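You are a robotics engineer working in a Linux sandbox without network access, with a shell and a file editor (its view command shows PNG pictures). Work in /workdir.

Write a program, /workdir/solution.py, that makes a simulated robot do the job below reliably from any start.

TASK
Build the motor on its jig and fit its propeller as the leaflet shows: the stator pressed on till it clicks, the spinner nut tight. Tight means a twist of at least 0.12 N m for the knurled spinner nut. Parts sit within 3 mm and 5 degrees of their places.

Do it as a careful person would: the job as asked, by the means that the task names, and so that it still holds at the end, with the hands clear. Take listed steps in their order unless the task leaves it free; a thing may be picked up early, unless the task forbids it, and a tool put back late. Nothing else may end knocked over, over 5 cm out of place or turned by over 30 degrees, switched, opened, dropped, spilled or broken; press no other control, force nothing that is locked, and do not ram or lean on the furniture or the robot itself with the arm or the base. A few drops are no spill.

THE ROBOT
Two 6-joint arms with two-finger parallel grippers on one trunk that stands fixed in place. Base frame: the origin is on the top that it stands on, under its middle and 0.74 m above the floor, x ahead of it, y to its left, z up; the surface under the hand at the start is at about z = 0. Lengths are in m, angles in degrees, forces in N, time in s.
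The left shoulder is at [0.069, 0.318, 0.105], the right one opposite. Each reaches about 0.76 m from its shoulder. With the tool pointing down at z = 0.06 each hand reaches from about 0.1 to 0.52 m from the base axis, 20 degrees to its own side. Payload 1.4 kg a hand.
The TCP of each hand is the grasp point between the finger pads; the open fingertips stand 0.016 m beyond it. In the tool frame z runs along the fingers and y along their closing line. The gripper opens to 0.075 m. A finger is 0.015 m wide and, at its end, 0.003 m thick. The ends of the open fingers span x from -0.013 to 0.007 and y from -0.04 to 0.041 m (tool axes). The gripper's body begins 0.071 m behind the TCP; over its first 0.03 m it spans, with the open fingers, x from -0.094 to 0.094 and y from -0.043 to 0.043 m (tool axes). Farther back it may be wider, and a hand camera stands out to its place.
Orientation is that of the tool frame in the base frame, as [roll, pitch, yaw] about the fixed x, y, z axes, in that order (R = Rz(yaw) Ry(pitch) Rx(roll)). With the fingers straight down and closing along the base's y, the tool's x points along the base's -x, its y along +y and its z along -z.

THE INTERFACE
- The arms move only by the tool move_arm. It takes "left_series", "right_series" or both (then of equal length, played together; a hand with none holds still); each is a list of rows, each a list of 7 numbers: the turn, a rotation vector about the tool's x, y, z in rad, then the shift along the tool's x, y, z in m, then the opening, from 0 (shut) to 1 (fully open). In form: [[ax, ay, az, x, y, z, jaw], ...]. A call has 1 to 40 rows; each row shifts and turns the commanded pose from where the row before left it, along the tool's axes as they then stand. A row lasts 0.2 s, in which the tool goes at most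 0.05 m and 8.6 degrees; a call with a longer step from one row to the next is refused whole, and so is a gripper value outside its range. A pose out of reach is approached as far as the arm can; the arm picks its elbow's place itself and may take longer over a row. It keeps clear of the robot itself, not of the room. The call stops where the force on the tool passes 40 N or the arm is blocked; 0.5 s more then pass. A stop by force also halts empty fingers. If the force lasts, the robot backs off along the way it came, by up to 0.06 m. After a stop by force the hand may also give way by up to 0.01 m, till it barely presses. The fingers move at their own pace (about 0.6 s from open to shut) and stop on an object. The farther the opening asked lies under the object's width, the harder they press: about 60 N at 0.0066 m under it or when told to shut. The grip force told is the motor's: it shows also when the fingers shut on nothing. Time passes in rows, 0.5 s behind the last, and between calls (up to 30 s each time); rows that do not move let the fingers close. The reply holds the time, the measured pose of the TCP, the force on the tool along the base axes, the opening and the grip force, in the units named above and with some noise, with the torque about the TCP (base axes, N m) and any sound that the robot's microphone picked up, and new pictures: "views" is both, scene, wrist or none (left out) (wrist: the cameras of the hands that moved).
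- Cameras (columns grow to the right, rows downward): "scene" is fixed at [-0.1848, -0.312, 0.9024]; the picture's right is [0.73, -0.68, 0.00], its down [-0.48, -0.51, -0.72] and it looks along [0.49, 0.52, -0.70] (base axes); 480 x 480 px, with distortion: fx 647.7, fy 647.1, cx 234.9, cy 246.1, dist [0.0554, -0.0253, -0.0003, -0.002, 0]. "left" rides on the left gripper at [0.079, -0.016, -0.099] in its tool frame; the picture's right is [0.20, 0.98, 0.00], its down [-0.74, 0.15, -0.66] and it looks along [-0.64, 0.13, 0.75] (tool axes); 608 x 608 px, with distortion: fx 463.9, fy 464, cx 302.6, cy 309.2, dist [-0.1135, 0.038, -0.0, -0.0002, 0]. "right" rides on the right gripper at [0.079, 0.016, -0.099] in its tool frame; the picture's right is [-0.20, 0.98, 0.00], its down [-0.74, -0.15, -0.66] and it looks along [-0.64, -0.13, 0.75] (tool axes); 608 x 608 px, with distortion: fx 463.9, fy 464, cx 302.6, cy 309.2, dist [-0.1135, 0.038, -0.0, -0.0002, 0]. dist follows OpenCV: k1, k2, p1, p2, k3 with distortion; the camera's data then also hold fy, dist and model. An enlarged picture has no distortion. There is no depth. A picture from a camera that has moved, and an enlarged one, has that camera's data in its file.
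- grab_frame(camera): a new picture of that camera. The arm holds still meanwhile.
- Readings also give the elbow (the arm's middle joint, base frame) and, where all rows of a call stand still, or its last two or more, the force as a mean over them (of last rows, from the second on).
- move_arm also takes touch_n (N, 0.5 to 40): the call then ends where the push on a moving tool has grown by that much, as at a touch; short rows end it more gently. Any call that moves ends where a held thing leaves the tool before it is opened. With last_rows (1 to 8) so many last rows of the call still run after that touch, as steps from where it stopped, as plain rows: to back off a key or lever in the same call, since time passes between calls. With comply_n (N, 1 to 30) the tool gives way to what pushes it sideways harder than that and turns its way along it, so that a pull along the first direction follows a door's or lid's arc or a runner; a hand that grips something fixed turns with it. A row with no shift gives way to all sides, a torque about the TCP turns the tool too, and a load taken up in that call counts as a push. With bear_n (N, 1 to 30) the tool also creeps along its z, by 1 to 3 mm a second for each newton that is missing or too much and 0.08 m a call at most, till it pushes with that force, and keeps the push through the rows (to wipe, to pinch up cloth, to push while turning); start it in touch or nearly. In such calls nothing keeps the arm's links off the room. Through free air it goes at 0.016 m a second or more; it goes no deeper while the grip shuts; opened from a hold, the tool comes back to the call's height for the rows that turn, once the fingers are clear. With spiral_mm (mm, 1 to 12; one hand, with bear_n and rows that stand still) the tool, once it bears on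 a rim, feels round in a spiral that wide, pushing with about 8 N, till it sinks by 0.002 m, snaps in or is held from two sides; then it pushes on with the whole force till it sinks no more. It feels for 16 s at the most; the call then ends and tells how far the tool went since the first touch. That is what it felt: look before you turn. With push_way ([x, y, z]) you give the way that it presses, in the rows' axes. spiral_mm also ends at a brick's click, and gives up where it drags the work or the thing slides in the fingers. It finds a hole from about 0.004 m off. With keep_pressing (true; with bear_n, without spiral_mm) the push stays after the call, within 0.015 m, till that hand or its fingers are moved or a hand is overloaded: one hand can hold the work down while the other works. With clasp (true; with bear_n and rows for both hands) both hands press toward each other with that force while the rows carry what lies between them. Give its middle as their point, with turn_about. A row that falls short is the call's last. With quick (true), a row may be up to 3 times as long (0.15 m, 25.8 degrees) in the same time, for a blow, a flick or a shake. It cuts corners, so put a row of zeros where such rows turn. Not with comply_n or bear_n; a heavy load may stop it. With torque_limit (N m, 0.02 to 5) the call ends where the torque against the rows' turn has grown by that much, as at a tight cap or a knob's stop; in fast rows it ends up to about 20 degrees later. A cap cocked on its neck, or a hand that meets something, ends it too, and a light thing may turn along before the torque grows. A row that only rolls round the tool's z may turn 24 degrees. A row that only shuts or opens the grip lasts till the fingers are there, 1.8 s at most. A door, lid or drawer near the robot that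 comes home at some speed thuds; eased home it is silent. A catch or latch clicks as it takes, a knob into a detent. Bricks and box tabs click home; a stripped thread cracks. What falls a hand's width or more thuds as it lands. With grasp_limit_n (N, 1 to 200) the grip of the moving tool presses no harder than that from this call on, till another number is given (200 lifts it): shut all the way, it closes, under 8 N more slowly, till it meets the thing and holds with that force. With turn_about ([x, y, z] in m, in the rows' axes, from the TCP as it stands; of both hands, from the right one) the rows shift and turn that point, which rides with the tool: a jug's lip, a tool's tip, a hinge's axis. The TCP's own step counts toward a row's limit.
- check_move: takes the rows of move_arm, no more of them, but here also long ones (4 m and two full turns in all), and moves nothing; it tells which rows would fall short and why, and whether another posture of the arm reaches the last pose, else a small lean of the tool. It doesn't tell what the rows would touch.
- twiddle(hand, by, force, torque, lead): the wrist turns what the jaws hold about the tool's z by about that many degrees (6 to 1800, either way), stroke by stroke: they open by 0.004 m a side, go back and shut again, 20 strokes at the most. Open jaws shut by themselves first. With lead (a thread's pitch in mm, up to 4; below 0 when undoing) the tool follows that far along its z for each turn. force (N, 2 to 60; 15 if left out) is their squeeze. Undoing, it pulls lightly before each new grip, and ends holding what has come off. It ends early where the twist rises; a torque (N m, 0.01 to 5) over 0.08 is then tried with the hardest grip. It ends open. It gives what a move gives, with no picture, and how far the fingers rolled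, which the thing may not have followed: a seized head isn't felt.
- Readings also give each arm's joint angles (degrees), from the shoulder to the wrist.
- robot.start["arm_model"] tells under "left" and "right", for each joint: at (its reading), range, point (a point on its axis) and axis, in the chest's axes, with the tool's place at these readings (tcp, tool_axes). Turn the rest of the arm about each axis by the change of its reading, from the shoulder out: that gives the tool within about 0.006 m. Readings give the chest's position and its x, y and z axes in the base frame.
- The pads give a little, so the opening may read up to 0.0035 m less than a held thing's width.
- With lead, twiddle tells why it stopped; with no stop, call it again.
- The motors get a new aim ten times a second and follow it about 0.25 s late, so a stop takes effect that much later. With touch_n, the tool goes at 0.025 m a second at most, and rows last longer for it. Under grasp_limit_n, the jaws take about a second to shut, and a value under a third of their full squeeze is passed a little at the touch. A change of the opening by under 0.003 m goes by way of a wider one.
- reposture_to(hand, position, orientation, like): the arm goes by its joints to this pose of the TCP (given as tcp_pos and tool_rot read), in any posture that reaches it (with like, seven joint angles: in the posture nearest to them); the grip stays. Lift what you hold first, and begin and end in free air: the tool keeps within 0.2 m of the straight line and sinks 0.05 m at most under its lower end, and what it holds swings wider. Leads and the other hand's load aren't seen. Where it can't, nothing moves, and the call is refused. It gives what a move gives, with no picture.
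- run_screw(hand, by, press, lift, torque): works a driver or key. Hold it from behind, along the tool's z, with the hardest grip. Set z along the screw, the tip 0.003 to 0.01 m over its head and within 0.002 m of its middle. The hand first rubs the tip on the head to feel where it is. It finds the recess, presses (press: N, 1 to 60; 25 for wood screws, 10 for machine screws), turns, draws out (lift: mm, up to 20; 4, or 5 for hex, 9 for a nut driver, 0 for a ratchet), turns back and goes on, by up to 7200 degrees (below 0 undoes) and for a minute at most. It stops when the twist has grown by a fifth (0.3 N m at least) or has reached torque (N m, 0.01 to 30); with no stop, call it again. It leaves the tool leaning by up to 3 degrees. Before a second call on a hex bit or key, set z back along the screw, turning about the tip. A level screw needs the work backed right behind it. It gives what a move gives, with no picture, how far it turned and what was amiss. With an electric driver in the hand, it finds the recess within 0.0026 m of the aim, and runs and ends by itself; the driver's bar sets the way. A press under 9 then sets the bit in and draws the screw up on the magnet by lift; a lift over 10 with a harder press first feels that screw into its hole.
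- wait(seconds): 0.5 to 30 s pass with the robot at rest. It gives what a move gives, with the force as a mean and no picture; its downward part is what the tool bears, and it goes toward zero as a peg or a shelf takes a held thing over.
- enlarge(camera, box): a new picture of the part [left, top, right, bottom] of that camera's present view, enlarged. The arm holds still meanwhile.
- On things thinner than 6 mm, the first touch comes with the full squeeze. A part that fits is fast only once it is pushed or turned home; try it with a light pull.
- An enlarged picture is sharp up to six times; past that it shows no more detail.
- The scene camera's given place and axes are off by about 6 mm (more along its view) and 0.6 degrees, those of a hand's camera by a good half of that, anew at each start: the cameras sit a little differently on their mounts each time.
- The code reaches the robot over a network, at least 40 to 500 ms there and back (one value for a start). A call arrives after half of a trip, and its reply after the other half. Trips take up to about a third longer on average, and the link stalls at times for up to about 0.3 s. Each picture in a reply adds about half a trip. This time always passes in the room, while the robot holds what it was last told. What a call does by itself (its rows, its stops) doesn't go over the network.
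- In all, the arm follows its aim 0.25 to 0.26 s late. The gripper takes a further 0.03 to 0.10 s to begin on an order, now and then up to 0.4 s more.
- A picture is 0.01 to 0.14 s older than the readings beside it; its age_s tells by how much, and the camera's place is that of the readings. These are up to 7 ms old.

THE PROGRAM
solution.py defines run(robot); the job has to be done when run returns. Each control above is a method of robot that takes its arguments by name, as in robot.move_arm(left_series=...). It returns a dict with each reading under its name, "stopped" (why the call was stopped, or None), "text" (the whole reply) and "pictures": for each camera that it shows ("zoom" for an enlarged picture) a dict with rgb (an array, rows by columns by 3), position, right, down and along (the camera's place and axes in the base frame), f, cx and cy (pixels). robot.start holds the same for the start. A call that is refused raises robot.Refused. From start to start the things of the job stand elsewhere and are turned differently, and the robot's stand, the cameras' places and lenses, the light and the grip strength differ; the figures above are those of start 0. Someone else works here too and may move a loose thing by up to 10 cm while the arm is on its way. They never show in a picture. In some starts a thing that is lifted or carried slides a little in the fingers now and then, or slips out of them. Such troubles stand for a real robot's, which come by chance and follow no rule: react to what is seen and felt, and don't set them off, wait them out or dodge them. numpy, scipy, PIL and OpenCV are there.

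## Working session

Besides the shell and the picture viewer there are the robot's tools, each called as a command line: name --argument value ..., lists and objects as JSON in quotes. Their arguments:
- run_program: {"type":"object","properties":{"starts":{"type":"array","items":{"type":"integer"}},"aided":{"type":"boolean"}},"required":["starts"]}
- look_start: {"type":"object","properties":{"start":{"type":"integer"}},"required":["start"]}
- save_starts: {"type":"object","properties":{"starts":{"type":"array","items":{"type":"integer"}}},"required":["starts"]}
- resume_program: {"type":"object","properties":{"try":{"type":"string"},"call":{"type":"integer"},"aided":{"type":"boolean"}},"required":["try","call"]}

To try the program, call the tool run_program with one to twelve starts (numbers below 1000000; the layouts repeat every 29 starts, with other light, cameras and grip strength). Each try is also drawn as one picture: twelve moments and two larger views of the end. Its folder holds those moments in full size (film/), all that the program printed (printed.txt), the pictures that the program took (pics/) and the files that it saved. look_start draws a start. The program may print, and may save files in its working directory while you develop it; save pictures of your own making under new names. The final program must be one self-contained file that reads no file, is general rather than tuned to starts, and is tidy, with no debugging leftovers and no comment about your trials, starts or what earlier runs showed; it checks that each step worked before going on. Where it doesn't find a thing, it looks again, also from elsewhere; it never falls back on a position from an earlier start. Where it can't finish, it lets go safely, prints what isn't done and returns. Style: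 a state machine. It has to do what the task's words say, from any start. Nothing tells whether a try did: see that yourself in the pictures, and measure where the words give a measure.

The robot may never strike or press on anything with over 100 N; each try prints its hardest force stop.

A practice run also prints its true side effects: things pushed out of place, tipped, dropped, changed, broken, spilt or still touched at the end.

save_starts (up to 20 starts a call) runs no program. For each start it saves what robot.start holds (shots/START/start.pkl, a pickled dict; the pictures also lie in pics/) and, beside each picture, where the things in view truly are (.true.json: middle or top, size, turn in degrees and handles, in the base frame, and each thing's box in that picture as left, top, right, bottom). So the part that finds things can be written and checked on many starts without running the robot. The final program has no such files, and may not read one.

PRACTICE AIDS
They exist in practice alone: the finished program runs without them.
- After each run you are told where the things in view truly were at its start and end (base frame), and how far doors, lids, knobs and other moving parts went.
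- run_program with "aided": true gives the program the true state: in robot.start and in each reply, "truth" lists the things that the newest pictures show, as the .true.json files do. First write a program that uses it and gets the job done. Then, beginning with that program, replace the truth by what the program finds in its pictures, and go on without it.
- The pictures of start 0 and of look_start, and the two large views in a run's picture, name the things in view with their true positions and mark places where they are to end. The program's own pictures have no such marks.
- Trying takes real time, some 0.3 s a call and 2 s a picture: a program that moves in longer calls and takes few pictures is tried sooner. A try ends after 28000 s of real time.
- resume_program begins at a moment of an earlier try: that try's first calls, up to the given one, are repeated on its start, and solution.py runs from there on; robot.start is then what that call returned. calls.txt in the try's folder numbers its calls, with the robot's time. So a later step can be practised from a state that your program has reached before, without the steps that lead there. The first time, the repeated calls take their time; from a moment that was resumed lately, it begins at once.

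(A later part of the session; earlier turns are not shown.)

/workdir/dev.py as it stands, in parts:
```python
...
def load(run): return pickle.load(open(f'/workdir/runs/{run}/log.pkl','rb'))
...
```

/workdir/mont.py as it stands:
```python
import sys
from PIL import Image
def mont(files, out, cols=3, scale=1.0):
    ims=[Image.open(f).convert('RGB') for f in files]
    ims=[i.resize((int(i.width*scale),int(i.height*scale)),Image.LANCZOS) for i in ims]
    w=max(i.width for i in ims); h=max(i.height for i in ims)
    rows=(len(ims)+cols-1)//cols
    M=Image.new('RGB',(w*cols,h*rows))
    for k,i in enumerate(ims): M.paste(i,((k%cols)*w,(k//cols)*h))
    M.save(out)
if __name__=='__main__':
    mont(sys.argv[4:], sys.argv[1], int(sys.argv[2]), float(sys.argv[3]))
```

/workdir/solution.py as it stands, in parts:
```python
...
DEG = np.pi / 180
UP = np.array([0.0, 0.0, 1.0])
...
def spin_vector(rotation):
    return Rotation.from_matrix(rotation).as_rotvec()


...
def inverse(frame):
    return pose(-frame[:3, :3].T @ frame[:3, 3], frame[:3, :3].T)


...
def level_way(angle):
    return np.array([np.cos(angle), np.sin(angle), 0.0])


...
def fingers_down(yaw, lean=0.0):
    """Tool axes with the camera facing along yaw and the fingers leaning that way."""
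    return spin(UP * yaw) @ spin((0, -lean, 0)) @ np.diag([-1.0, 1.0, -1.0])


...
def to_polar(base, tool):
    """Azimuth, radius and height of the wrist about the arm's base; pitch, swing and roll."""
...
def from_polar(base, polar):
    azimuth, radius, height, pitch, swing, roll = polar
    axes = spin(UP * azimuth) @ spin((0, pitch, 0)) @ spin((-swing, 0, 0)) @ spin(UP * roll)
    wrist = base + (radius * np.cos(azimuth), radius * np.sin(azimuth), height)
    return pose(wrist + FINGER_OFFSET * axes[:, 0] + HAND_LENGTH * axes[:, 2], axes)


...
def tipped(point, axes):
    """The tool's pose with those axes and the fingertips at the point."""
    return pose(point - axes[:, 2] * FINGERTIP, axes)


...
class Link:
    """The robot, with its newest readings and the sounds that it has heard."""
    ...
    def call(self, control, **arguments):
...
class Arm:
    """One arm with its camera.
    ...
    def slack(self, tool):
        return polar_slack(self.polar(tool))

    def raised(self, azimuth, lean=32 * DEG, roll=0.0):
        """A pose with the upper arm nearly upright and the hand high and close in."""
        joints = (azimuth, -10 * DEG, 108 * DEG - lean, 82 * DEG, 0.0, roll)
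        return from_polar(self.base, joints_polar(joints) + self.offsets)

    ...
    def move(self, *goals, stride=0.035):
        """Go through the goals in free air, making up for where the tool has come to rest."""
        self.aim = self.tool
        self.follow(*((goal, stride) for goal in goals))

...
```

```bash
cd /workdir; sed -n 160,290p runs/026_start15/out.txt | cut -c1-330
```

```text
 235.2 REL bearing [ 0.2  0.1 60.2] [-0.3  0.6] yaw -22.4 hold [ 0.5  0.  18.5] [ 1.6 -0.4] lag [0.4 0.7 4.9] F [0.8, 0.2, 3.2]
 238.7 == CHECK bearing
 238.7    route left 0 stops to [277.7 199.3 146.1] crowd 0.0 slack 3.2
 240.7    #79 jig with the foot [283.5 198.    0. ] tilt [ 0.1 -0.2] yaw -1.2 sup 0.78 moved [0.7 0.9 0.5]
 240.7    #80 bearing [282.9 198.   57.4] tilt [-0.7 -0.3] yaw -1.2 sup 0.89 moved [-0.6  0.2  0.4]
 240.7    #81 bearing [281.9 197.8  60. ] tilt [-1.4  2.5] yaw -1.1 sup 0.69 moved [-1.6  0.1 -2. ]
 240.7 == FIND stator
 240.7 == INSPECT stator
 240.7    grasp by left direct True roll -60 lean 0 strip 
 240.7    route left 2 stops to [167.9 398.   77.2] crowd 0.0 slack 3.4
 247.2    #82 about left [-43.   3.   0. 120.  79.  90.   1.] leaflet True nut[405 109]0.70 bell[109 -36]0.68 prop[342 -80]0.65 wash[325 354]0.90
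 247.2    #83 stator [143.6 379.    1.9] tilt [-0.6 -1. ] yaw 24.1 sup 0.7 moved [-4.8 -1.2  1.8]
 247.2    grasp by left direct True roll -60 lean 0 strip 
 247.2 == GRASP stator
 247.2    route left 2 stops to [143.6 378.9  47.9] crowd 0.12 slack 3.4
 253.3    reply left left hand out of reach, approached as far as the arm can: row 2 (row 2: the arm would meet the robot's body; short by 0.015 m and 2.0 degrees) F [-0.6 -0.8  0.7] T [0.01, 0.03, 0.03] roll -41.2
 253.3 !! TROUBLE GRASP the left arm has come too near to the robot itself 
 253.3 == RECOVER stator
 257.0 == FIND stator
 257.0 == INSPECT stator
 257.0    grasp by left direct True roll 60 lean 0 strip 
 257.0    route left 2 stops to [201.4 377.3 119.6] crowd 0.0 slack 2.9
 266.0    #84 about left [-43. -20.   0. 123.  80.  90.  62.] leaflet True nut[405 109]0.70 bell[109 -36]0.68 prop[342 -80]0.65 wash[325 354]0.90 stat[144 381]0.73
 266.0    #85 stator [142.6 381.6  -0.8] tilt [ 1.  -0.9] yaw 26.5 sup 0.65 moved [-1.   0.7 -1.7]
 266.0    grasp by left direct True roll 60 lean 0 strip 
 266.0 == GRASP stator
 266.0    route left 2 stops to [142.7 381.5  45.2] crowd 0.04 slack 5.8
 270.4    reply left left hand out of reach, approached as far as the arm can: row 2 (row 2: the arm would meet the robot's body; short by 0.026 m and 0.0 degrees) F [0.5 1.  1.4] T [-0.05, 0.0, 0.05] roll 45.8
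 270.4 !! TROUBLE GRASP the left arm has come too near to the robot itself 
 270.4 == RECOVER stator
 273.6 == FIND stator
 273.6 == INSPECT stator
 273.6    grasp by left direct True roll 80 lean -9 strip 
 273.6    viewpoint cost right 4.5
 273.6    route left 2 stops to [142.9 439.3 116.8] crowd 0.0 slack 2.9
 282.8    #86 about left [-46. -20.   0. 123.  79.  90. -60.] leaflet True nut[405 109]0.70 bell[109 -36]0.68 prop[342 -80]0.65 wash[325 354]0.90
 282.8    #87 stator [145.  379.5  -0.2] tilt [ 0.6 -1. ] yaw 26.1 sup 0.9 moved [ 2.4 -2.1  0.7]
 282.8    grasp by left direct True roll -80 lean -6 strip 
 282.8 == GRASP stator
 282.8    route left 2 stops to [146.4 378.5  46.4] crowd 0.05 slack 5.4
 287.2    reply left left hand out of reach, approached as far as the arm can: row 1 (row 1: the arm would meet the robot's body; short by 0.004 m and 0.0 degrees) F [ 1.1 -0.1  1.6] T [-0.03, 0.02, -0.02] roll -52.8
 287.2 !! TROUBLE GRASP the left arm has come too near to the robot itself 
 287.2 == RECOVER stator
 290.4 == FIND stator
 290.4 == INSPECT stator
 290.4    grasp by left direct True roll 80 lean -6 strip 
 290.4    viewpoint cost right 4.5
 290.4    route left 2 stops to [164.3 397.6  76.9] crowd 0.0 slack 2.9
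 298.6    #88 about left [-44.   2.   0. 121.  79.  90.   1.] leaflet True nut[405 109]0.70 bell[109 -36]0.68 prop[342 -80]0.65 wash[325 354]0.90
 298.6    #89 stator [143.4 379.2   1.7] tilt [-0.4 -1.2] yaw 25.6 sup 0.71 moved [-1.6 -0.3  1.9]
 298.6    grasp by left direct True roll 80 lean -6 strip 
 298.6 == GRASP stator
 298.6    route left 4 stops to [142.4 380.5  48.2] crowd 0.09 slack 2.3
 308.4    reply left left hand out of reach, approached as far as the arm can: row 1 (row 1: the arm would meet the robot's body; short by 0.009 m and 0.0 degrees) F [0.6 0.7 1.7] T [-0.01, 0.05, 0.04] roll 54.8
 308.4 !! TROUBLE GRASP the left arm has come too near to the robot itself 
 308.4 == RECOVER stator
 311.8 == FIND stator
 311.8 == INSPECT stator
 311.8    grasp by left direct True roll 50 lean -12 strip 
 311.8    viewpoint cost right 4.3
 311.8    route left 0 stops to [201.1 377.6 119.3] crowd 0.0 slack 4.3
 315.1    #90 about left [-43. -20.   0. 122.  80.  90.  62.] leaflet True nut[405 109]0.70 bell[109 -36]0.68 prop[342 -80]0.65 wash[325 354]0.90 stat[143 381]0.72
 315.1    #91 stator [142.6 381.4  -0.9] tilt [ 0.9 -0.8] yaw 26.7 sup 0.65 moved [-0.8  0.5 -1.5]
 315.1    grasp by left direct True roll -50 lean -9 strip 
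 315.1 == GRASP stator
 315.1    route left 2 stops to [145.2 381.2  45.8] crowd 0.0 slack 2.9
 325.0    #92 stator [144.4 379.2   0.8] tilt [ 0.5 -0.9] yaw 25.7 sup 0.83 moved [ 1.7 -2.3  1.7]
 327.0    #93 stator [144.8 379.3   0.7] tilt [ 0.5 -1. ] yaw 25.5 sup 0.84 moved [ 0.4  0.2 -0.1]
 328.0    reply left left hand out of reach, approached as far as the arm can: row 1 (row 1: the arm would meet the robot's body; short by 0.008 m and 0.0 degrees) F [0.1 0.7 0.5] T [-0.02, 0.0, -0.01] roll -29.7
 328.0 !! TROUBLE GRASP the left arm has come too near to the robot itself 
 328.0 == RECOVER stator
 331.5 == FIND stator
 331.5 == INSPECT stator
 331.5    grasp by left direct True roll 50 lean -9 strip 
 331.5    viewpoint cost right 6.9
 331.5    route left 2 stops to [143.  439.2 116.7] crowd 0.0 slack 5.1
 336.9    #94 about left [-46. -20.   0. 123.  79.  90. -61.] leaflet True nut[405 109]0.70 bell[109 -36]0.68 prop[342 -80]0.65 wash[325 354]0.90
 336.9    #95 stator [144.3 380.3  -0.1] tilt [ 0.7 -1.1] yaw 26.1 sup 0.9 moved [ 1.7 -1.1  0.8]
 336.9    grasp by left direct True roll 50 lean -9 strip 
 336.9 == GRASP stator
 336.9    route left 4 stops to [144.2 382.7  46.6] crowd 0.0 slack 2.9
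 347.2    reply left left hand out of reach, approached as far as the arm can: row 3 (row 3: the arm would meet the robot's body; short by 0.007 m and 2.0 degrees) F [-1.1  0.  -0.1] T [-0.06, -0.01, -0.05] roll 31.2
 347.2 !! TROUBLE GRASP the left arm has come too near to the robot itself 
 347.2 == RECOVER stator
 350.7 == FIND stator
 350.7 == INSPECT stator
 350.7    grasp by left direct False roll 0 lean -30 strip 
 350.7    viewpoint cost right 6.2
 350.7    route left 2 stops to [163.5 398.5  76.9] crowd 0.0 slack 2.9
 359.5    #96 about left [-44.   3.   0. 120.  79.  90.   0.] leaflet True nut[405 109]0.70 bell[109 -36]0.68 prop[342 -80]0.65 wash[325 354]0.90
 359.5    #97 stator [143.1 379.    2.1] tilt [-0.5 -1. ] yaw 21.4 sup 0.69 moved [-1.3 -1.3  2.2]
 359.5    grasp by left direct True roll -80 lean -6 strip 
 359.5 == GRASP stator
 359.5    route left 2 stops to [144.3 378.   48.6] crowd 0.23 slack 3.4
 365.5    reply left left hand out of reach, approached as far as the arm can: row 1 (row 1: the arm would meet the robot's body; short by 0.007 m and 0.0 degrees) F [-0.7  1.1  1.6] T [-0.02, 0.02, 0.0] roll -52.5
 365.5 !! TROUBLE GRASP the left arm has come too near to the robot itself 
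 365.5 == RECOVER stator
 368.9 == FIND stator
 368.9 == INSPECT stator
 368.9    grasp by left direct False roll 0 lean -30 strip 
 368.9    viewpoint cost right 6.8
 368.9    route left 2 stops to [200.8 377.5 119.7] crowd 0.01 slack 2.8
 379.4    #98 about left [-44. -20.   0. 122.  80.  90.  61.] leaflet True nut[405 109]0.70 bell[109 -36]0.68 prop[342 -80]0.65 wash[325 354]0.90 stat[143 381]0.71
 379.4    #99 stator [142.5 381.1  -0.9] tilt [ 0.9 -0.8] yaw 26.6 sup 0.66 moved [-0.9  0.4 -1.3]
 379.4    grasp by left direct False roll 0 lean -30 strip 
 379.4 == GRASP stator
 379.4    route left 4 stops to [148.2 386.6  46. ] crowd 0.27 slack 2.4
 390.2    #100 stator [143.5 378.9   1. ] tilt [ 1.1 -1.1] yaw 26.1 sup 0.74 moved [ 0.9 -2.2  1.9]
 392.2    #101 stator [144.  378.9   2.1] tilt [-0.4 -1.5] yaw 25.8 sup 0.67 moved [ 0.6 -0.   1.1]
 393.6    #102 stator [143.7 379.    2.7] tilt [-0.4 -1. ] yaw 25.6 sup 0.63 moved [-0.3  0.1  0.5]
 396.4    closed [-3.1  0.4 21.1] w 43.0 59.0
 397.8    #103 stator [142.9 377.6  15.4] tilt [-0.2 -0.5] yaw 25.3 sup 0.64 moved [-0.4 -0.3  0.2]
 397.8 == RELAY stator
 397.8    route left 2 stops to [248.5 539.   99.6] crowd 0.56 slack 3.3
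 404.1    #104 stator [242.9 544.6  75.8] tilt [-7.3 -9.9] yaw -25.2 sup 0.74 moved [ 0.5  0.7 -1.8]
 416.5 == INSPECT stator
 416.5    grasp by left direct True roll 0 lean 0 strip 
 416.5    viewpoint cost right 17.6
 416.5    route left 0 stops to [248.1 527.2 123.9] crowd 0.0 slack 5.9
 419.9    #105 about left [-58.  10.   0.  93.  78.  90.  57.] leaflet True nut[405 109]0.70 bell[109 -36]0.68 prop[342 -80]0.65 wash[325 354]0.90
 419.9    #106 stator [241.7 546.1   0.6] tilt [ 1.3 -1.5] yaw 95.5 sup 0.66 moved [0.6 2.5 0.6]
 419.9    grasp by left direct True roll 0 lean 0 strip 
 419.9 == GRASP stator
 419.9    route left 0 stops to [241.8 546.   46.6] crowd 0.0 slack 8.9
 424.0    #107 stator [243.3 545.5   1. ] tilt [ 0.9 -1.6] yaw 95.5 sup 0.82 moved [ 1.7 -0.6  0.4]
 426.0    #108 stator [243.3 545.1   0.9] tilt [ 0.9 -1.5] yaw 95.5 sup 0.86 moved [-0.1 -0.4 -0.1]
 429.2    #109 stator [243.5 545.4   0.7] tilt [ 0.9 -1.5] yaw 95.6 sup 0.88 moved [ 0.2  0.3 -0.1]
 431.8    closed [-0.   0.  19.8] w 43.3 60.0
 433.2    #110 stator [240.4 542.1   8.4] tilt [ 1.5 -0.4] yaw 95.7 sup 0.89 moved [-0.3  0.2  0. ]
 433.2 == FIT stator
 433.2    route left 2 stops to [283.8 197.8  96.3] crowd 0.0 slack 9.7
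```

```bash
cd /workdir; grep -nE "about|== (FIND|INSPECT) spinner|spinner nut \[" runs/026_start3/out.txt | cut -c1-230 | head -120
```

```text
6:  24.3    #1 about left [ 15. -10.   0.  76.  82.  90. 112.] leaflet True jig[284 239]0.55
9:  28.5    #2 about left [-15. -10.   0.  88.  82.  90. 112.] leaflet True jig[268 258]0.70
14:  40.8    #3 about right [ 66.  34.   0.  46.  75.  89. -83.] leaflet True jig[279 259]0.75
17:  48.8    #5 about right [71. 33.  0. 46. 75. 91. 83.] leaflet True jig[280 245]0.77
21:  62.3    #7 about left [ 12. -24.   0. 113.  80.  90.  78.] leaflet True jig[276 258]0.80
24:  70.6    #9 about left [ 10. -38.   0. 118.  82.  90. -84.] leaflet True jig[285 247]0.76
27:  76.8    #11 about left [ 14.  -1.   0. 109.  73.  92.  -0.] leaflet True jig[283 246]0.84
32:  87.8    #13 about left [ 75. -10.   0.  88.  82.  90.   0.] leaflet True bear[332 538]0.53 spac[327 512]0.69 stat[416 551]0.53 wash[325 408]0.75 bear[327 462]0.58 bell[403 162]0.75 nut[399 226]0.73 prop[342 -31]0.65
36: 102.0    #14 about right [  75.  -10.    0.   88.   82.   90. -112.] leaflet True bear[332 538]0.53 spac[327 512]0.69 stat[416 551]0.53 wash[325 408]0.75 bear[327 462]0.58 bell[403 162]0.75 nut[399 226]0.73 prop[342 -31]0.65
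40: 113.7    #15 about left [-45. -10.   0.  88.  82.  90.  -0.] leaflet True wash[325 408]0.75 bear[327 462]0.58 bell[403 162]0.75 nut[399 226]0.73 prop[342 -31]0.65 bear[325 540]0.57 spac[328 510]0.76 stat[412 551]0.56
43: 118.5    #16 about left [-90. -10.   0. 103.  82.  90.   0.] leaflet True wash[325 408]0.75 bear[327 462]0.58 bell[403 162]0.75 nut[399 226]0.73 prop[342 -31]0.65 bear[325 540]0.57 spac[328 510]0.76 stat[412 551]0.56 foot[132 
47: 126.5    #17 about right [ 15. -10.   0.  88.  82.  90.   0.] leaflet True wash[325 408]0.75 bear[327 462]0.58 bell[403 162]0.75 nut[399 226]0.73 prop[342 -31]0.65 bear[325 540]0.57 spac[328 510]0.76 stat[412 551]0.56 foot[132
50: 135.1    #18 about right [  90.  -10.    0.   88.   82.   90. -112.] leaflet True wash[325 408]0.75 bear[327 462]0.58 bell[403 162]0.75 nut[399 226]0.73 prop[342 -31]0.65 bear[325 540]0.57 spac[328 510]0.76 stat[412 551]0.56 f
54: 150.7    #19 about left [-75. -10.   0.  88.  82.  90. 112.] leaflet True wash[325 408]0.75 bear[327 462]0.58 bell[403 162]0.75 nut[399 226]0.73 prop[342 -31]0.65 bear[325 540]0.57 spac[328 510]0.76 stat[412 551]0.56 foot[133 
61: 157.6    #20 about left [-76.   9.   0.  94.  80.  92.  -0.] leaflet True wash[325 408]0.75 bear[327 462]0.58 bell[403 162]0.75 nut[399 226]0.73 prop[342 -31]0.65 bear[325 540]0.57 spac[328 510]0.76 stat[412 551]0.56 foot[132 
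95: 207.6    #38 about left [-32.  14.   0.  88.  80.  92.  -1.] leaflet True bell[403 162]0.75 nut[399 226]0.73 prop[342 -31]0.65 bear[328 538]0.68 bear[325 454]0.75 spac[328 507]0.78 stat[415 549]0.61 wash[326 401]0.80
129: 257.2    #56 about left [-38.  13.   0.  88.  75.  91.  -1.] leaflet True bell[403 162]0.75 nut[399 226]0.73 prop[342 -31]0.65 wash[326 401]0.80 bear[327 541]0.69 spac[327 508]0.79 stat[414 551]0.63
162: 315.1    #73 about left [-42.  18.   0.  83.  76.  92.  -0.] leaflet True bell[403 162]0.75 nut[399 226]0.73 prop[342 -31]0.65 wash[326 401]0.80 stat[414 551]0.63 bear[327 541]0.72
193: 370.8    #88 about left [-36.  29.   0.  69.  74.  92.  -1.] leaflet True bell[403 162]0.75 nut[399 226]0.73 prop[342 -31]0.65 wash[326 401]0.80
244: 455.3    #117 about left [21. 21.  0. 76. 80. 92. -0.] leaflet True nut[399 226]0.73 prop[342 -31]0.65 wash[326 401]0.80 bell[403 162]0.74
281: 511.2    #138 about left [49. 13.  0. 76. 78. 92. -1.] leaflet True nut[399 226]0.73 wash[326 401]0.80 prop[342 -27]0.63
325: 570.9    #163 about left [-21.   8.   0.  95.  78.  92.  -1.] leaflet True nut[399 226]0.73 wash[327 404]0.80
360: 629.0 == FIND spinner nut
361: 629.0 == INSPECT spinner nut
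364: 634.7    #186 about left [12. 16.  0. 86. 76. 92. -0.] leaflet True 
365: 634.7    #187 spinner nut [392.9 221.9  12.5] tilt [-1.   1.1] yaw 0.0 sup 0.16 moved [-5.8 -3.6 12.9]
366: 634.7    #188 spinner nut [373.6 225.2  -2.3] tilt [-0.9  0.8] yaw 0.0 sup 0.17 moved [-25.   -0.3  -1.9]
367: 634.7 == FIND spinner nut
369: 642.1    #189 about left [ 15. -10.   0.  88.  82.  90. 112.] leaflet True 
370: 642.1 == FIND spinner nut
372: 645.9    #190 about left [ 30. -10.   0.  88.  82.  90. 112.] leaflet True nut[401 224]0.62
373: 645.9 == FIND spinner nut
374: 645.9 == INSPECT spinner nut
377: 651.8    #191 about left [12. 16.  0. 85. 76. 92. -0.] leaflet True 
378: 651.8    #192 spinner nut [390.9 222.5  10.9] tilt [0.3 0.8] yaw -0.0 sup 0.2 moved [-10.6  -2.   10.2]
379: 651.8    #193 spinner nut [425.  217.4  -1. ] tilt [0.1 0.7] yaw -0.0 sup 0.15 moved [23.5 -7.1 -1.7]
380: 651.8 == FIND spinner nut
382: 657.0    #194 about left [ 15. -10.   0. 103.  82.  90.   0.] leaflet True 
383: 657.0 == FIND spinner nut
385: 660.8    #195 about left [ 15. -10.   0.  88.  82.  90.  -0.] leaflet True 
386: 660.8 == FIND spinner nut
387: 660.8 == INSPECT spinner nut
390: 664.6    #196 about left [36. 17.  0. 83. 76. 92. -0.] leaflet True nut[401 225]0.71
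391: 664.6    #197 spinner nut [359.8  85.2 -12.7] tilt [-0.1  0.1] yaw 0.0 sup 0.0 moved [ 13.1  -4.9 -12.2]
392: 664.6    #198 spinner nut [353.  107.3  -0.5] tilt [-0.1  0.1] yaw 0.0 sup 0.0 moved [ 6.2 17.2  0. ]
393: 664.6 == FIND spinner nut
394: 664.6 == INSPECT spinner nut
397: 669.7    #199 about left [12. 16.  0. 85. 76. 92. -1.] leaflet True 
398: 669.7    #200 spinner nut [396.1 220.1  -0.8] tilt [-1.1  1. ] yaw 0.0 sup 0.15 moved [-4.7 -5.3 -0.1]
399: 669.7    #201 spinner nut [375.4 223.9  -1.2] tilt [-1.2 -0.6] yaw 0.0 sup 0.13 moved [-25.4  -1.5  -0.5]
400: 669.7 == FIND spinner nut
402: 674.9    #202 about left [ 30. -10.   0. 103.  82.  90.  -0.] leaflet True 
403: 674.9 == FIND spinner nut
405: 681.1    #203 about left [ 30. -10.   0.  88.  82.  90. 112.] leaflet True nut[399 223]0.56
406: 681.1 == FIND spinner nut
407: 681.1 == INSPECT spinner nut
410: 687.3    #204 about left [12. 16.  0. 84. 77. 92. -0.] leaflet True 
411: 687.3    #205 spinner nut [392.2 223.   16.8] tilt [-0.  -0.3] yaw -0.0 sup 0.17 moved [-7.3 -0.  10.1]
412: 687.3    #206 spinner nut [419.5 218.9   4.2] tilt [-0.5 -0.5] yaw 0.0 sup 0.13 moved [20.1 -4.1 -2.5]
413: 687.3 == FIND spinner nut
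415: 694.8    #207 about left [ 15. -10.   0.  88.  82.  90. 112.] leaflet True 
416: 694.8 == FIND spinner nut
418: 699.0    #208 about left [ 45. -10.   0.  88.  82.  90. 112.] leaflet True nut[398 220]0.71
419: 699.0 == FIND spinner nut
420: 699.0 == INSPECT spinner nut
423: 705.0    #209 about left [13. 16.  0. 84. 77. 92. -1.] leaflet True 
424: 705.0    #210 spinner nut [394.8 222.4   7.7] tilt [ 0.  -0.2] yaw -0.0 sup 0.18 moved [-3.3  2.7  0.4]
425: 705.0    #211 spinner nut [416.6 219.3   7.7] tilt [0.3 0.8] yaw -0.0 sup 0.17 moved [18.5 -0.3  0.4]
426: 705.0 == FIND spinner nut
428: 710.5    #212 about left [ 30. -10.   0. 103.  82.  90.  -0.] leaflet True 
429: 710.5 == FIND spinner nut
431: 714.6    #213 about left [ 60. -10.   0.  88.  82.  90.   0.] leaflet True 
432: 714.6 == FIND spinner nut
434: 720.4    #214 about left [ -15.  -10.    0.   88.   82.   90. -112.] leaflet True nut[397 232]0.66
435: 720.4 == FIND spinner nut
436: 720.4 == INSPECT spinner nut
439: 726.2    #215 about left [11. 15.  0. 87. 76. 92. -0.] leaflet True 
440: 726.2    #216 spinner nut [397.  233.4 -10.6] tilt [-1.3  0.8] yaw 0.0 sup 0.1 moved [  0.3   1.5 -12.1]
441: 726.2    #217 spinner nut [412.2 248.3  -0.6] tilt [-1.2 -0.1] yaw -0.0 sup 0.09 moved [15.6 16.4 -2.1]
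442: 726.2 == FIND spinner nut
444: 731.5    #218 about left [ 15. -10.   0. 103.  82.  90.   0.] leaflet True 
445: 731.5 == FIND spinner nut
447: 737.9    #219 about left [ 15. -10.   0.  88.  82.  90. 112.] leaflet True 
448: 737.9 == FIND spinner nut
450: 741.7    #220 about left [ 30. -10.   0.  88.  82.  90. 112.] leaflet True nut[401 225]0.57
451: 741.7 == FIND spinner nut
452: 741.7 == INSPECT spinner nut
455: 747.9    #221 about left [12. 16.  0. 86. 75. 92. -1.] leaflet True 
456: 747.9    #222 spinner nut [400.2 219.4  -0.7] tilt [0.4 1.2] yaw -0.0 sup 0.17 moved [-1.1 -5.8  0.3]
457: 747.9    #223 spinner nut [377.9 223.5  -2.6] tilt [0.7 1. ] yaw -0.0 sup 0.16 moved [-23.4  -1.8  -1.6]
458: 747.9 == FIND spinner nut
460: 753.3    #224 about left [ 15. -10.   0. 103.  82.  90.   0.] leaflet True 
461: 753.3 == FIND spinner nut
463: 757.6    #225 about left [ 45. -10.   0.  88.  82.  90.  -0.] leaflet True 
464: 757.6 == FIND spinner nut
466: 764.9    #226 about left [ -0. -10.   0.  88.  82.  90. 112.] leaflet True 
467: 764.9 == FIND spinner nut
469: 768.9    #227 about left [ 15. -10.   0. 103.  82.  90. 112.] leaflet True nut[398 224]0.68
470: 768.9 == FIND spinner nut
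471: 768.9 == INSPECT spinner nut
474: 775.5    #228 about left [12. 15.  0. 86. 76. 92. -1.] leaflet True 
475: 775.5    #229 spinner nut [409.5 218.1 -10.5] tilt [-0.5  0.2] yaw 0.0 sup 0.14 moved [ 11.9  -6.2 -13.4]
476: 775.5    #230 spinner nut [376.9 224.3  -3.3] tilt [ 0.  -0.6] yaw -0.0 sup 0.14 moved [-20.7  -0.   -6.2]
477: 775.5 == FIND spinner nut
479: 781.0    #231 about left [ 30. -10.   0. 103.  82.  90.   0.] leaflet True 
480: 781.0 == FIND spinner nut
482: 785.6    #232 about left [-15. -10.   0. 103.  82.  90.  -0.] leaflet True 
483: 785.6 == FIND spinner nut
485: 790.6    #233 about left [ 30. -10.   0.  88.  82.  90. 112.] leaflet True nut[401 225]0.65
486: 790.6 == FIND spinner nut
```

```bash
cd /workdir; python3 mont.py v/m.png 3 0.6 runs/026_start3/s186.jpg runs/026_start3/s190.jpg runs/026_start3/s196.jpg; sed -n 284,300p runs/026_start15/out.txt >/dev/null; grep -n "route" runs/026_start15/out.txt | wc -l
```

```text
78
```

View /workdir/v/m.png

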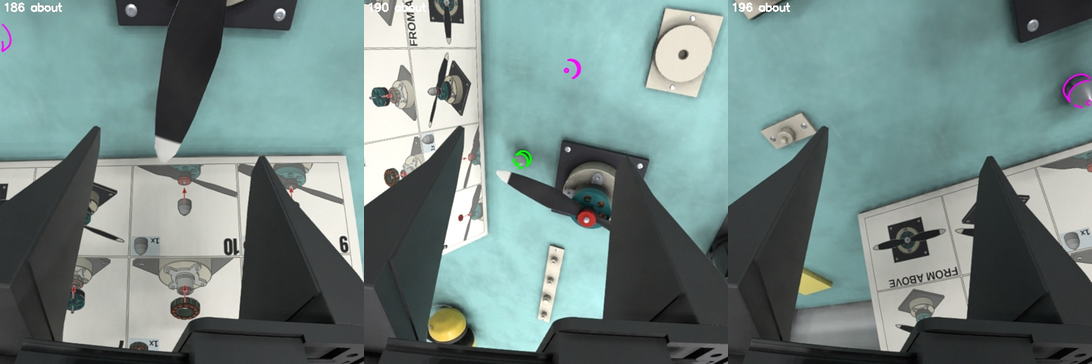

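```bash
cd /workdir; python3 - <<'EOF'
import pickle
R=pickle.load(open('runs/025_start5/mast.pkl','rb'))
print(len(R)); 
seen=set()
for r in R:
    t=r['text']
    k=t[:25]
    if len(seen)<6 and (k not in seen): seen.add(k); print(len(r['poses']),repr(t[:700])); print()
EOF
grep -l "mast.pkl" *.py; cat xe.py | head -40
```

```text
15
35 'every row is in reach'

35 "right hand would fall short: row 27, 28, 29, 30, 31, 32, 33, 34, 35 (row 27: the arm would meet the robot's body; short by 0.007 m and 1.0 degrees; no clear posture reaches the last pose from here)"

e17.py
t32.py
SH=dict(seat=seat_shape(),jig=jig_shape(),foot=foot_shape(),bearing=bearing_shape(),spacer=spacer_shape(),stator=stator_shape(),bell=bell_shape(),propeller=propeller_shape(),washer=washer_shape(),nut=nut_shape())
#        radius height width tipz
DIM=dict(seat=(48,63,0,0),jig=(70,43,0,0),foot=(40,28,25,16),bearing=(9.5,6,19,3.2),spacer=(9.5,8,19,4.5),stator=(23,14,45,3),bell=(27,53,54,14),propeller=(13,10,22,2),washer=(11,5,22,1),nut=(11,26,22,4))
def scaled(sh,k):
    sh.edges=[r*np.r_[k,k,k,np.ones(9)] for r in sh.edges]; sh.flanks=[(e*k,*r) for e,*r in sh.flanks]
scaled(SH['bearing'],.992); scaled(SH['spacer'],.988); scaled(SH['washer'],.99)
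def axis_dir(F): return np.round(F[:2,2]/DEG,1)
def st(arm,tag,reply=None):
    say(tag,'t',arm.link.state['t'],'p',mm(arm.tool[:3,3]),'F',arm.reading('contact_force'),'T',arm.reading('wrist_torque'),'w',mm(arm.reading('grip_width')),arm.reading('finger_force'),brief(reply) if reply else '')
def sight(arm,name,guess,spread,screens=(),view=None,yaws=(0,),tilt=None,tag=''):
    R,H=DIM[name][0]*MM,DIM[name][1]*MM; sh=SH[name]
    view=view or arm.look_at(carry(guess,(0,0,H/2)),np.hypot(R,H/2)+spread+.002)
    scr=arm.screens()+list(screens); tilt=tilt or .05; spread=max(spread,.002)
    F,sup,share=locate(view,sh,[guess@upright(0,0,0,y*DEG) for y in yaws],spread,(.006,.006,min(spread,.006),tilt,tilt,.05 if sh.symmetry else .001),scr)
    say('  see',tag,name,mm(F[:3,3]),'tilt',axis_dir(F),'yaw',round(heading(F)/DEG,1),'sup',round(sup,2),round(share,2),'moved',mm(F[:3,3]-guess[:3,3]))
    snap(tag+name,view,[(sh,F),*screens],arm.screens(),tool=arm.tool,width=arm.reading('grip_width'))
    return F,view
def level(arm,F):
    X=inverse(arm.tool)@F
    for _ in range(3):
        pol=to_polar(arm.base,arm.tool); a=pol[0]; n=(arm.tool@X)[:3,2]
        arm.offsets[3]-=n[0]*np.cos(a)+n[1]*np.sin(a); arm.offsets[4]+=-n[0]*np.sin(a)+n[1]*np.cos(a)
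    F=arm.tool@X; say('  offsets',arm.offsets/DEG,'tilt now',axis_dir(F)); return F
def fit_lean(arm,p,yaw,least=0,rise=0.0):
    for lean in range(least,40,2):
        G=pose(p,fingers_down(yaw,lean*DEG))
        if min(arm.slack(G),arm.slack(shifted(G,UP*rise)))>3: return G
def over(arm,p,z=0.125):
    a=arm.azimuth(p); r=min(np.linalg.norm((p-arm.base)[:2]),0.44)
    return fit_lean(arm,(arm.base[0]+r*np.cos(a),arm.base[1]+r*np.sin(a),z),a)
def travel(arm,G,z=0.125):
    T=arm.tool; up=fit_lean(arm,(*T[:2,3],max(z,T[2,3])),np.arctan2(T[1,1],T[0,1])-np.pi/2)
    dn=fit_lean(arm,(*G[:2,3],max(z,G[2,3])),np.arctan2(G[1,1],G[0,1])-np.pi/2)
    r=arm.move(up,dn,G)
    if r['stopped']: st(arm,'travel stop',r)
    arm.move(G)
def tipped(p,R): return pose(np.asarray(p)-R[:,2]*FINGERTIP,R)
def shifts(arm,legs,**kw):
    R=arm.read_pose()[:3,:3]; rows=[]
    for d,stride in legs:
```

```bash
cd /workdir; sed -n 1,147p src/a_geom.py
```

```text
from enum import Enum, auto
from functools import cached_property, lru_cache
from itertools import product

import cv2
import numpy as np
from scipy.optimize import least_squares
from scipy.spatial import ConvexHull
from scipy.spatial.transform import Rotation

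MM = 1e-3
DEG = np.pi / 180
UP = np.array([0.0, 0.0, 1.0])


# ---------------------------------------------------------------- rigid poses

def pose(position=(0, 0, 0), rotation=None):
    out = np.eye(4)
    out[:3, 3] = position
    if rotation is not None:
        out[:3, :3] = rotation
    return out


def spin(vector):
    return cv2.Rodrigues(np.asarray(vector, float))[0]


def spin_vector(rotation):
    return Rotation.from_matrix(rotation).as_rotvec()


def upright(x, y, z, yaw=0.0):
    return pose((x, y, z), spin(UP * yaw))


def inverse(frame):
    return pose(-frame[:3, :3].T @ frame[:3, 3], frame[:3, :3].T)


def carry(frame, points):
    return np.asarray(points, float) @ frame[:3, :3].T + frame[:3, 3]


def shifted(frame, offset):
    return pose(frame[:3, 3] + offset, frame[:3, :3])


def unit(vector):
    return vector / (np.linalg.norm(vector, axis=-1, keepdims=True) + 1e-12)


def turn_between(a, b):
    axis = np.cross(a, b)
    return spin(unit(axis) * np.arctan2(np.linalg.norm(axis), np.dot(a, b)))


def wrap(angle, period=2 * np.pi):
    return (angle + period / 2) % period - period / 2


def heading(frame):
    return np.arctan2(frame[1, 0], frame[0, 0])


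def tilt_of(frame):
    return np.arccos(np.clip(frame[2, 2], -1, 1))


def apart(a, b):
    """The distance between points as seen from above."""
    return np.linalg.norm(a[..., :2] - b[..., :2], axis=-1)


def level_way(angle):
    return np.array([np.cos(angle), np.sin(angle), 0.0])


def swung(frame, centre, turn):
    """The frame, turned about a point by a rotation vector."""
    return pose(centre, spin(turn)) @ shifted(frame, -centre)


def distance_to_line(points, start, end):
    along = np.clip((points - start) @ (end - start) / ((end - start) @ (end - start)), 0, 1)
    return np.linalg.norm(points - start - along[:, None] * (end - start), axis=1)


def fingers_down(yaw, lean=0.0):
    """Tool axes with the camera facing along yaw and the fingers leaning that way."""
    return spin(UP * yaw) @ spin((0, -lean, 0)) @ np.diag([-1.0, 1.0, -1.0])


# ---------------------------------------------------------------- kinematics

UPPER_ARM, FOREARM, FOREARM_BEND = 0.264, 0.25224, 13.76 * DEG
SHOULDER_OUT, WRIST_LINK, HAND_LENGTH, FINGER_OFFSET = 0.02, 0.074, 0.1663, 0.044
JOINT_LOW = np.array([-148, -88, 2, -88, -88, -118]) * DEG
JOINT_HIGH = np.array([148, 118, 150, 88, 88, 118]) * DEG


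def to_polar(base, tool):
    """Azimuth, radius and height of the wrist about the arm's base; pitch, swing and roll."""
    x, z = tool[:3, 0], tool[:3, 2]
    wrist = tool[:3, 3] - FINGER_OFFSET * x - HAND_LENGTH * z - base
    azimuth = np.arctan2(wrist[1], wrist[0])
    out = np.array([np.cos(azimuth), np.sin(azimuth), 0.0])
    swing = np.arcsin(np.clip(z[1] * out[0] - z[0] * out[1], -1, 1))
    pitch = np.arctan2(z @ out, z[2]) % (2 * np.pi)
    rest = np.cos(pitch) * out - np.sin(pitch) * UP
    roll = np.arctan2(np.linalg.det([z, rest, x]), x @ rest)
    return np.array([azimuth, np.hypot(wrist[0], wrist[1]), wrist[2], pitch, swing, roll])


def from_polar(base, polar):
    azimuth, radius, height, pitch, swing, roll = polar
    axes = spin(UP * azimuth) @ spin((0, pitch, 0)) @ spin((-swing, 0, 0)) @ spin(UP * roll)
    wrist = base + (radius * np.cos(azimuth), radius * np.sin(azimuth), height)
    return pose(wrist + FINGER_OFFSET * axes[:, 0] + HAND_LENGTH * axes[:, 2], axes)


def polar_joints(polar):
    """Joint angles of a polar pose, and how much farther the arm could stretch."""
    azimuth, radius, height, pitch, swing, roll = polar
    out = radius - SHOULDER_OUT - WRIST_LINK * np.sin(pitch)
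    up = height - WRIST_LINK * np.cos(pitch)
    span = np.hypot(out, up)
    bend = np.arccos(np.clip((span ** 2 - UPPER_ARM ** 2 - FOREARM ** 2) / (2 * UPPER_ARM * FOREARM), -1, 1))
    shoulder = np.arctan2(out, up) - np.arctan2(FOREARM * np.sin(bend), UPPER_ARM + FOREARM * np.cos(bend))
    elbow = bend + FOREARM_BEND
    return np.array([azimuth, shoulder, elbow, pitch - shoulder - elbow, swing, roll]), UPPER_ARM + FOREARM - span


def joints_polar(joints):
    azimuth, shoulder, elbow, wrist, swing, roll = joints
    forearm, pitch = shoulder + elbow - FOREARM_BEND, shoulder + elbow + wrist
    radius = SHOULDER_OUT + UPPER_ARM * np.sin(shoulder) + FOREARM * np.sin(forearm) + WRIST_LINK * np.sin(pitch)
    height = UPPER_ARM * np.cos(shoulder) + FOREARM * np.cos(forearm) + WRIST_LINK * np.cos(pitch)
    return np.array([azimuth, radius, height, pitch, swing, roll])


def polar_slack(polar):
    """Room to the nearest limit, counted in degrees or in millimetres of stretch."""
    joints, stretch = polar_joints(polar + (0, 0, 0.012, 0, 0, 0))
    return min(np.min(joints - JOINT_LOW) / DEG, np.min(JOINT_HIGH - joints) / DEG, stretch / MM)
```

```bash
cd /workdir; cat > e18.py <<'EOF'

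import pickle
def run(robot):
    link=Link(robot); arms=[Arm(link,s) for s in('left','right')]
    out=[]
    for arm in arms:
        polar=to_polar(arm.base,arm.tool); high=arm.raised(polar[0],roll=polar[5])
        arm.move(from_polar(arm.base, polar + (0, -0.03, 0.05, -10 * DEG, 0, 0)), high); arm.move(arm.raised(20*DEG*arm.outward))
    arm=arms[0]
    for az,r,roll,lean in product((-80,0,45,100),(0.09,0.115,0.14,0.17),(-90,-60,-30,0,30,60,90),(0,-12,-24)):
        if az in(-80,100) and (lean or abs(roll)==30): continue
        p=arm.base*(1,1,0)+level_way(az*DEG)*r
        ax=fingers_down((az+roll)*DEG,lean*DEG)
        downs=[tipped(p+UP*z,ax) for z in np.arange(0.09,-0.001,-0.005)]
        if arm.slack(downs[-1])<1: continue
        downs=[d for d in downs if arm.slack(d)>1]
        mid=arm.raised(arm.polar(downs[0])[0],roll=arm.polar(downs[0])[5])
        way=[from_polar(arm.base,q) for q in np.linspace(arm.polar(arm.tool),arm.polar(mid),6)[1:]]+[from_polar(arm.base,q) for q in np.linspace(arm.polar(mid),arm.polar(downs[0]),8)[1:-1]]
        poses=[arm.tool]+way+downs
        steps=[inverse(a)@b for a,b in zip(poses,poses[1:])]
        rows=[[*map(float,spin_vector(s[:3,:3])),*map(float,s[:3,3]),0.87] for s in steps]
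        try: t=link.call('check_move',left_series=rows)['text']
        except Trouble as e: t=str(e)
        out.append(dict(az=az,r=r,roll=roll,lean=lean,poses=poses[1:],text=t))
    pickle.dump(out,open('body.pkl','wb')); print(len(out))
EOF
cat src/[a-f]_*.py e18.py > solution.py; python3 -m py_compile solution.py
```

```text
(no output)
```

run_program --starts '[15]' --aided true

```text
start 15: the program ran to its end; ended at 27 s after 178 calls; force stops 0; side effects: none; picture: runs/027_start15/film.png
truly, at the start (base frame, m): motor foot middle [0.162, 0.478, 0.014], turned -179.0 degrees; ball bearing middle [0.318, 0.513, 0.017], turned -90.0 degrees; ball bearing middle [0.318, 0.409, 0.017], turned -90.0 degrees; brass spacer middle [0.318, 0.461, 0.018], turned -90.0 degrees; rotor bell middle [0.105, -0.03, 0.027], turned -161.0 degrees; black propeller middle [0.338, -0.07, 0.019], turned -90.0 degrees; red washer middle [0.318, 0.357, 0.017], turned -90.0 degrees; copper wound stator middle [0.14, 0.379, 0.007], turned -123.0 degrees; knurled spinner nut middle [0.401, 0.112, 0.013], turned -29.0 degrees; sticky notes middle [0.608, -0.27, 0.005], turned -78.0 degrees; ear defenders middle [0.568, 0.68, 0.041], turned -70.0 degrees; leaflet middle [0.555, 0.105, 0.133], turned -88.0 degrees
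truly, at the end (base frame, m): motor foot middle [0.162, 0.478, 0.014], turned -179.0 degrees; ball bearing middle [0.318, 0.513, 0.017], turned -90.0 degrees; ball bearing middle [0.318, 0.409, 0.017], turned -90.0 degrees; brass spacer middle [0.318, 0.461, 0.018], turned -90.0 degrees; rotor bell middle [0.105, -0.03, 0.027], turned -161.0 degrees; black propeller middle [0.338, -0.07, 0.019], turned -90.0 degrees; red washer middle [0.318, 0.357, 0.017], turned -90.0 degrees; copper wound stator middle [0.14, 0.379, 0.007], turned -123.0 degrees; knurled spinner nut middle [0.401, 0.112, 0.013], turned -29.0 degrees; leaflet middle [0.555, 0.105, 0.133], turned -88.0 degrees; sticky notes middle [0.608, -0.27, 0.005], turned -78.0 degrees; ear defenders middle [0.568, 0.68, 0.041], turned -70.0 degrees
172
```

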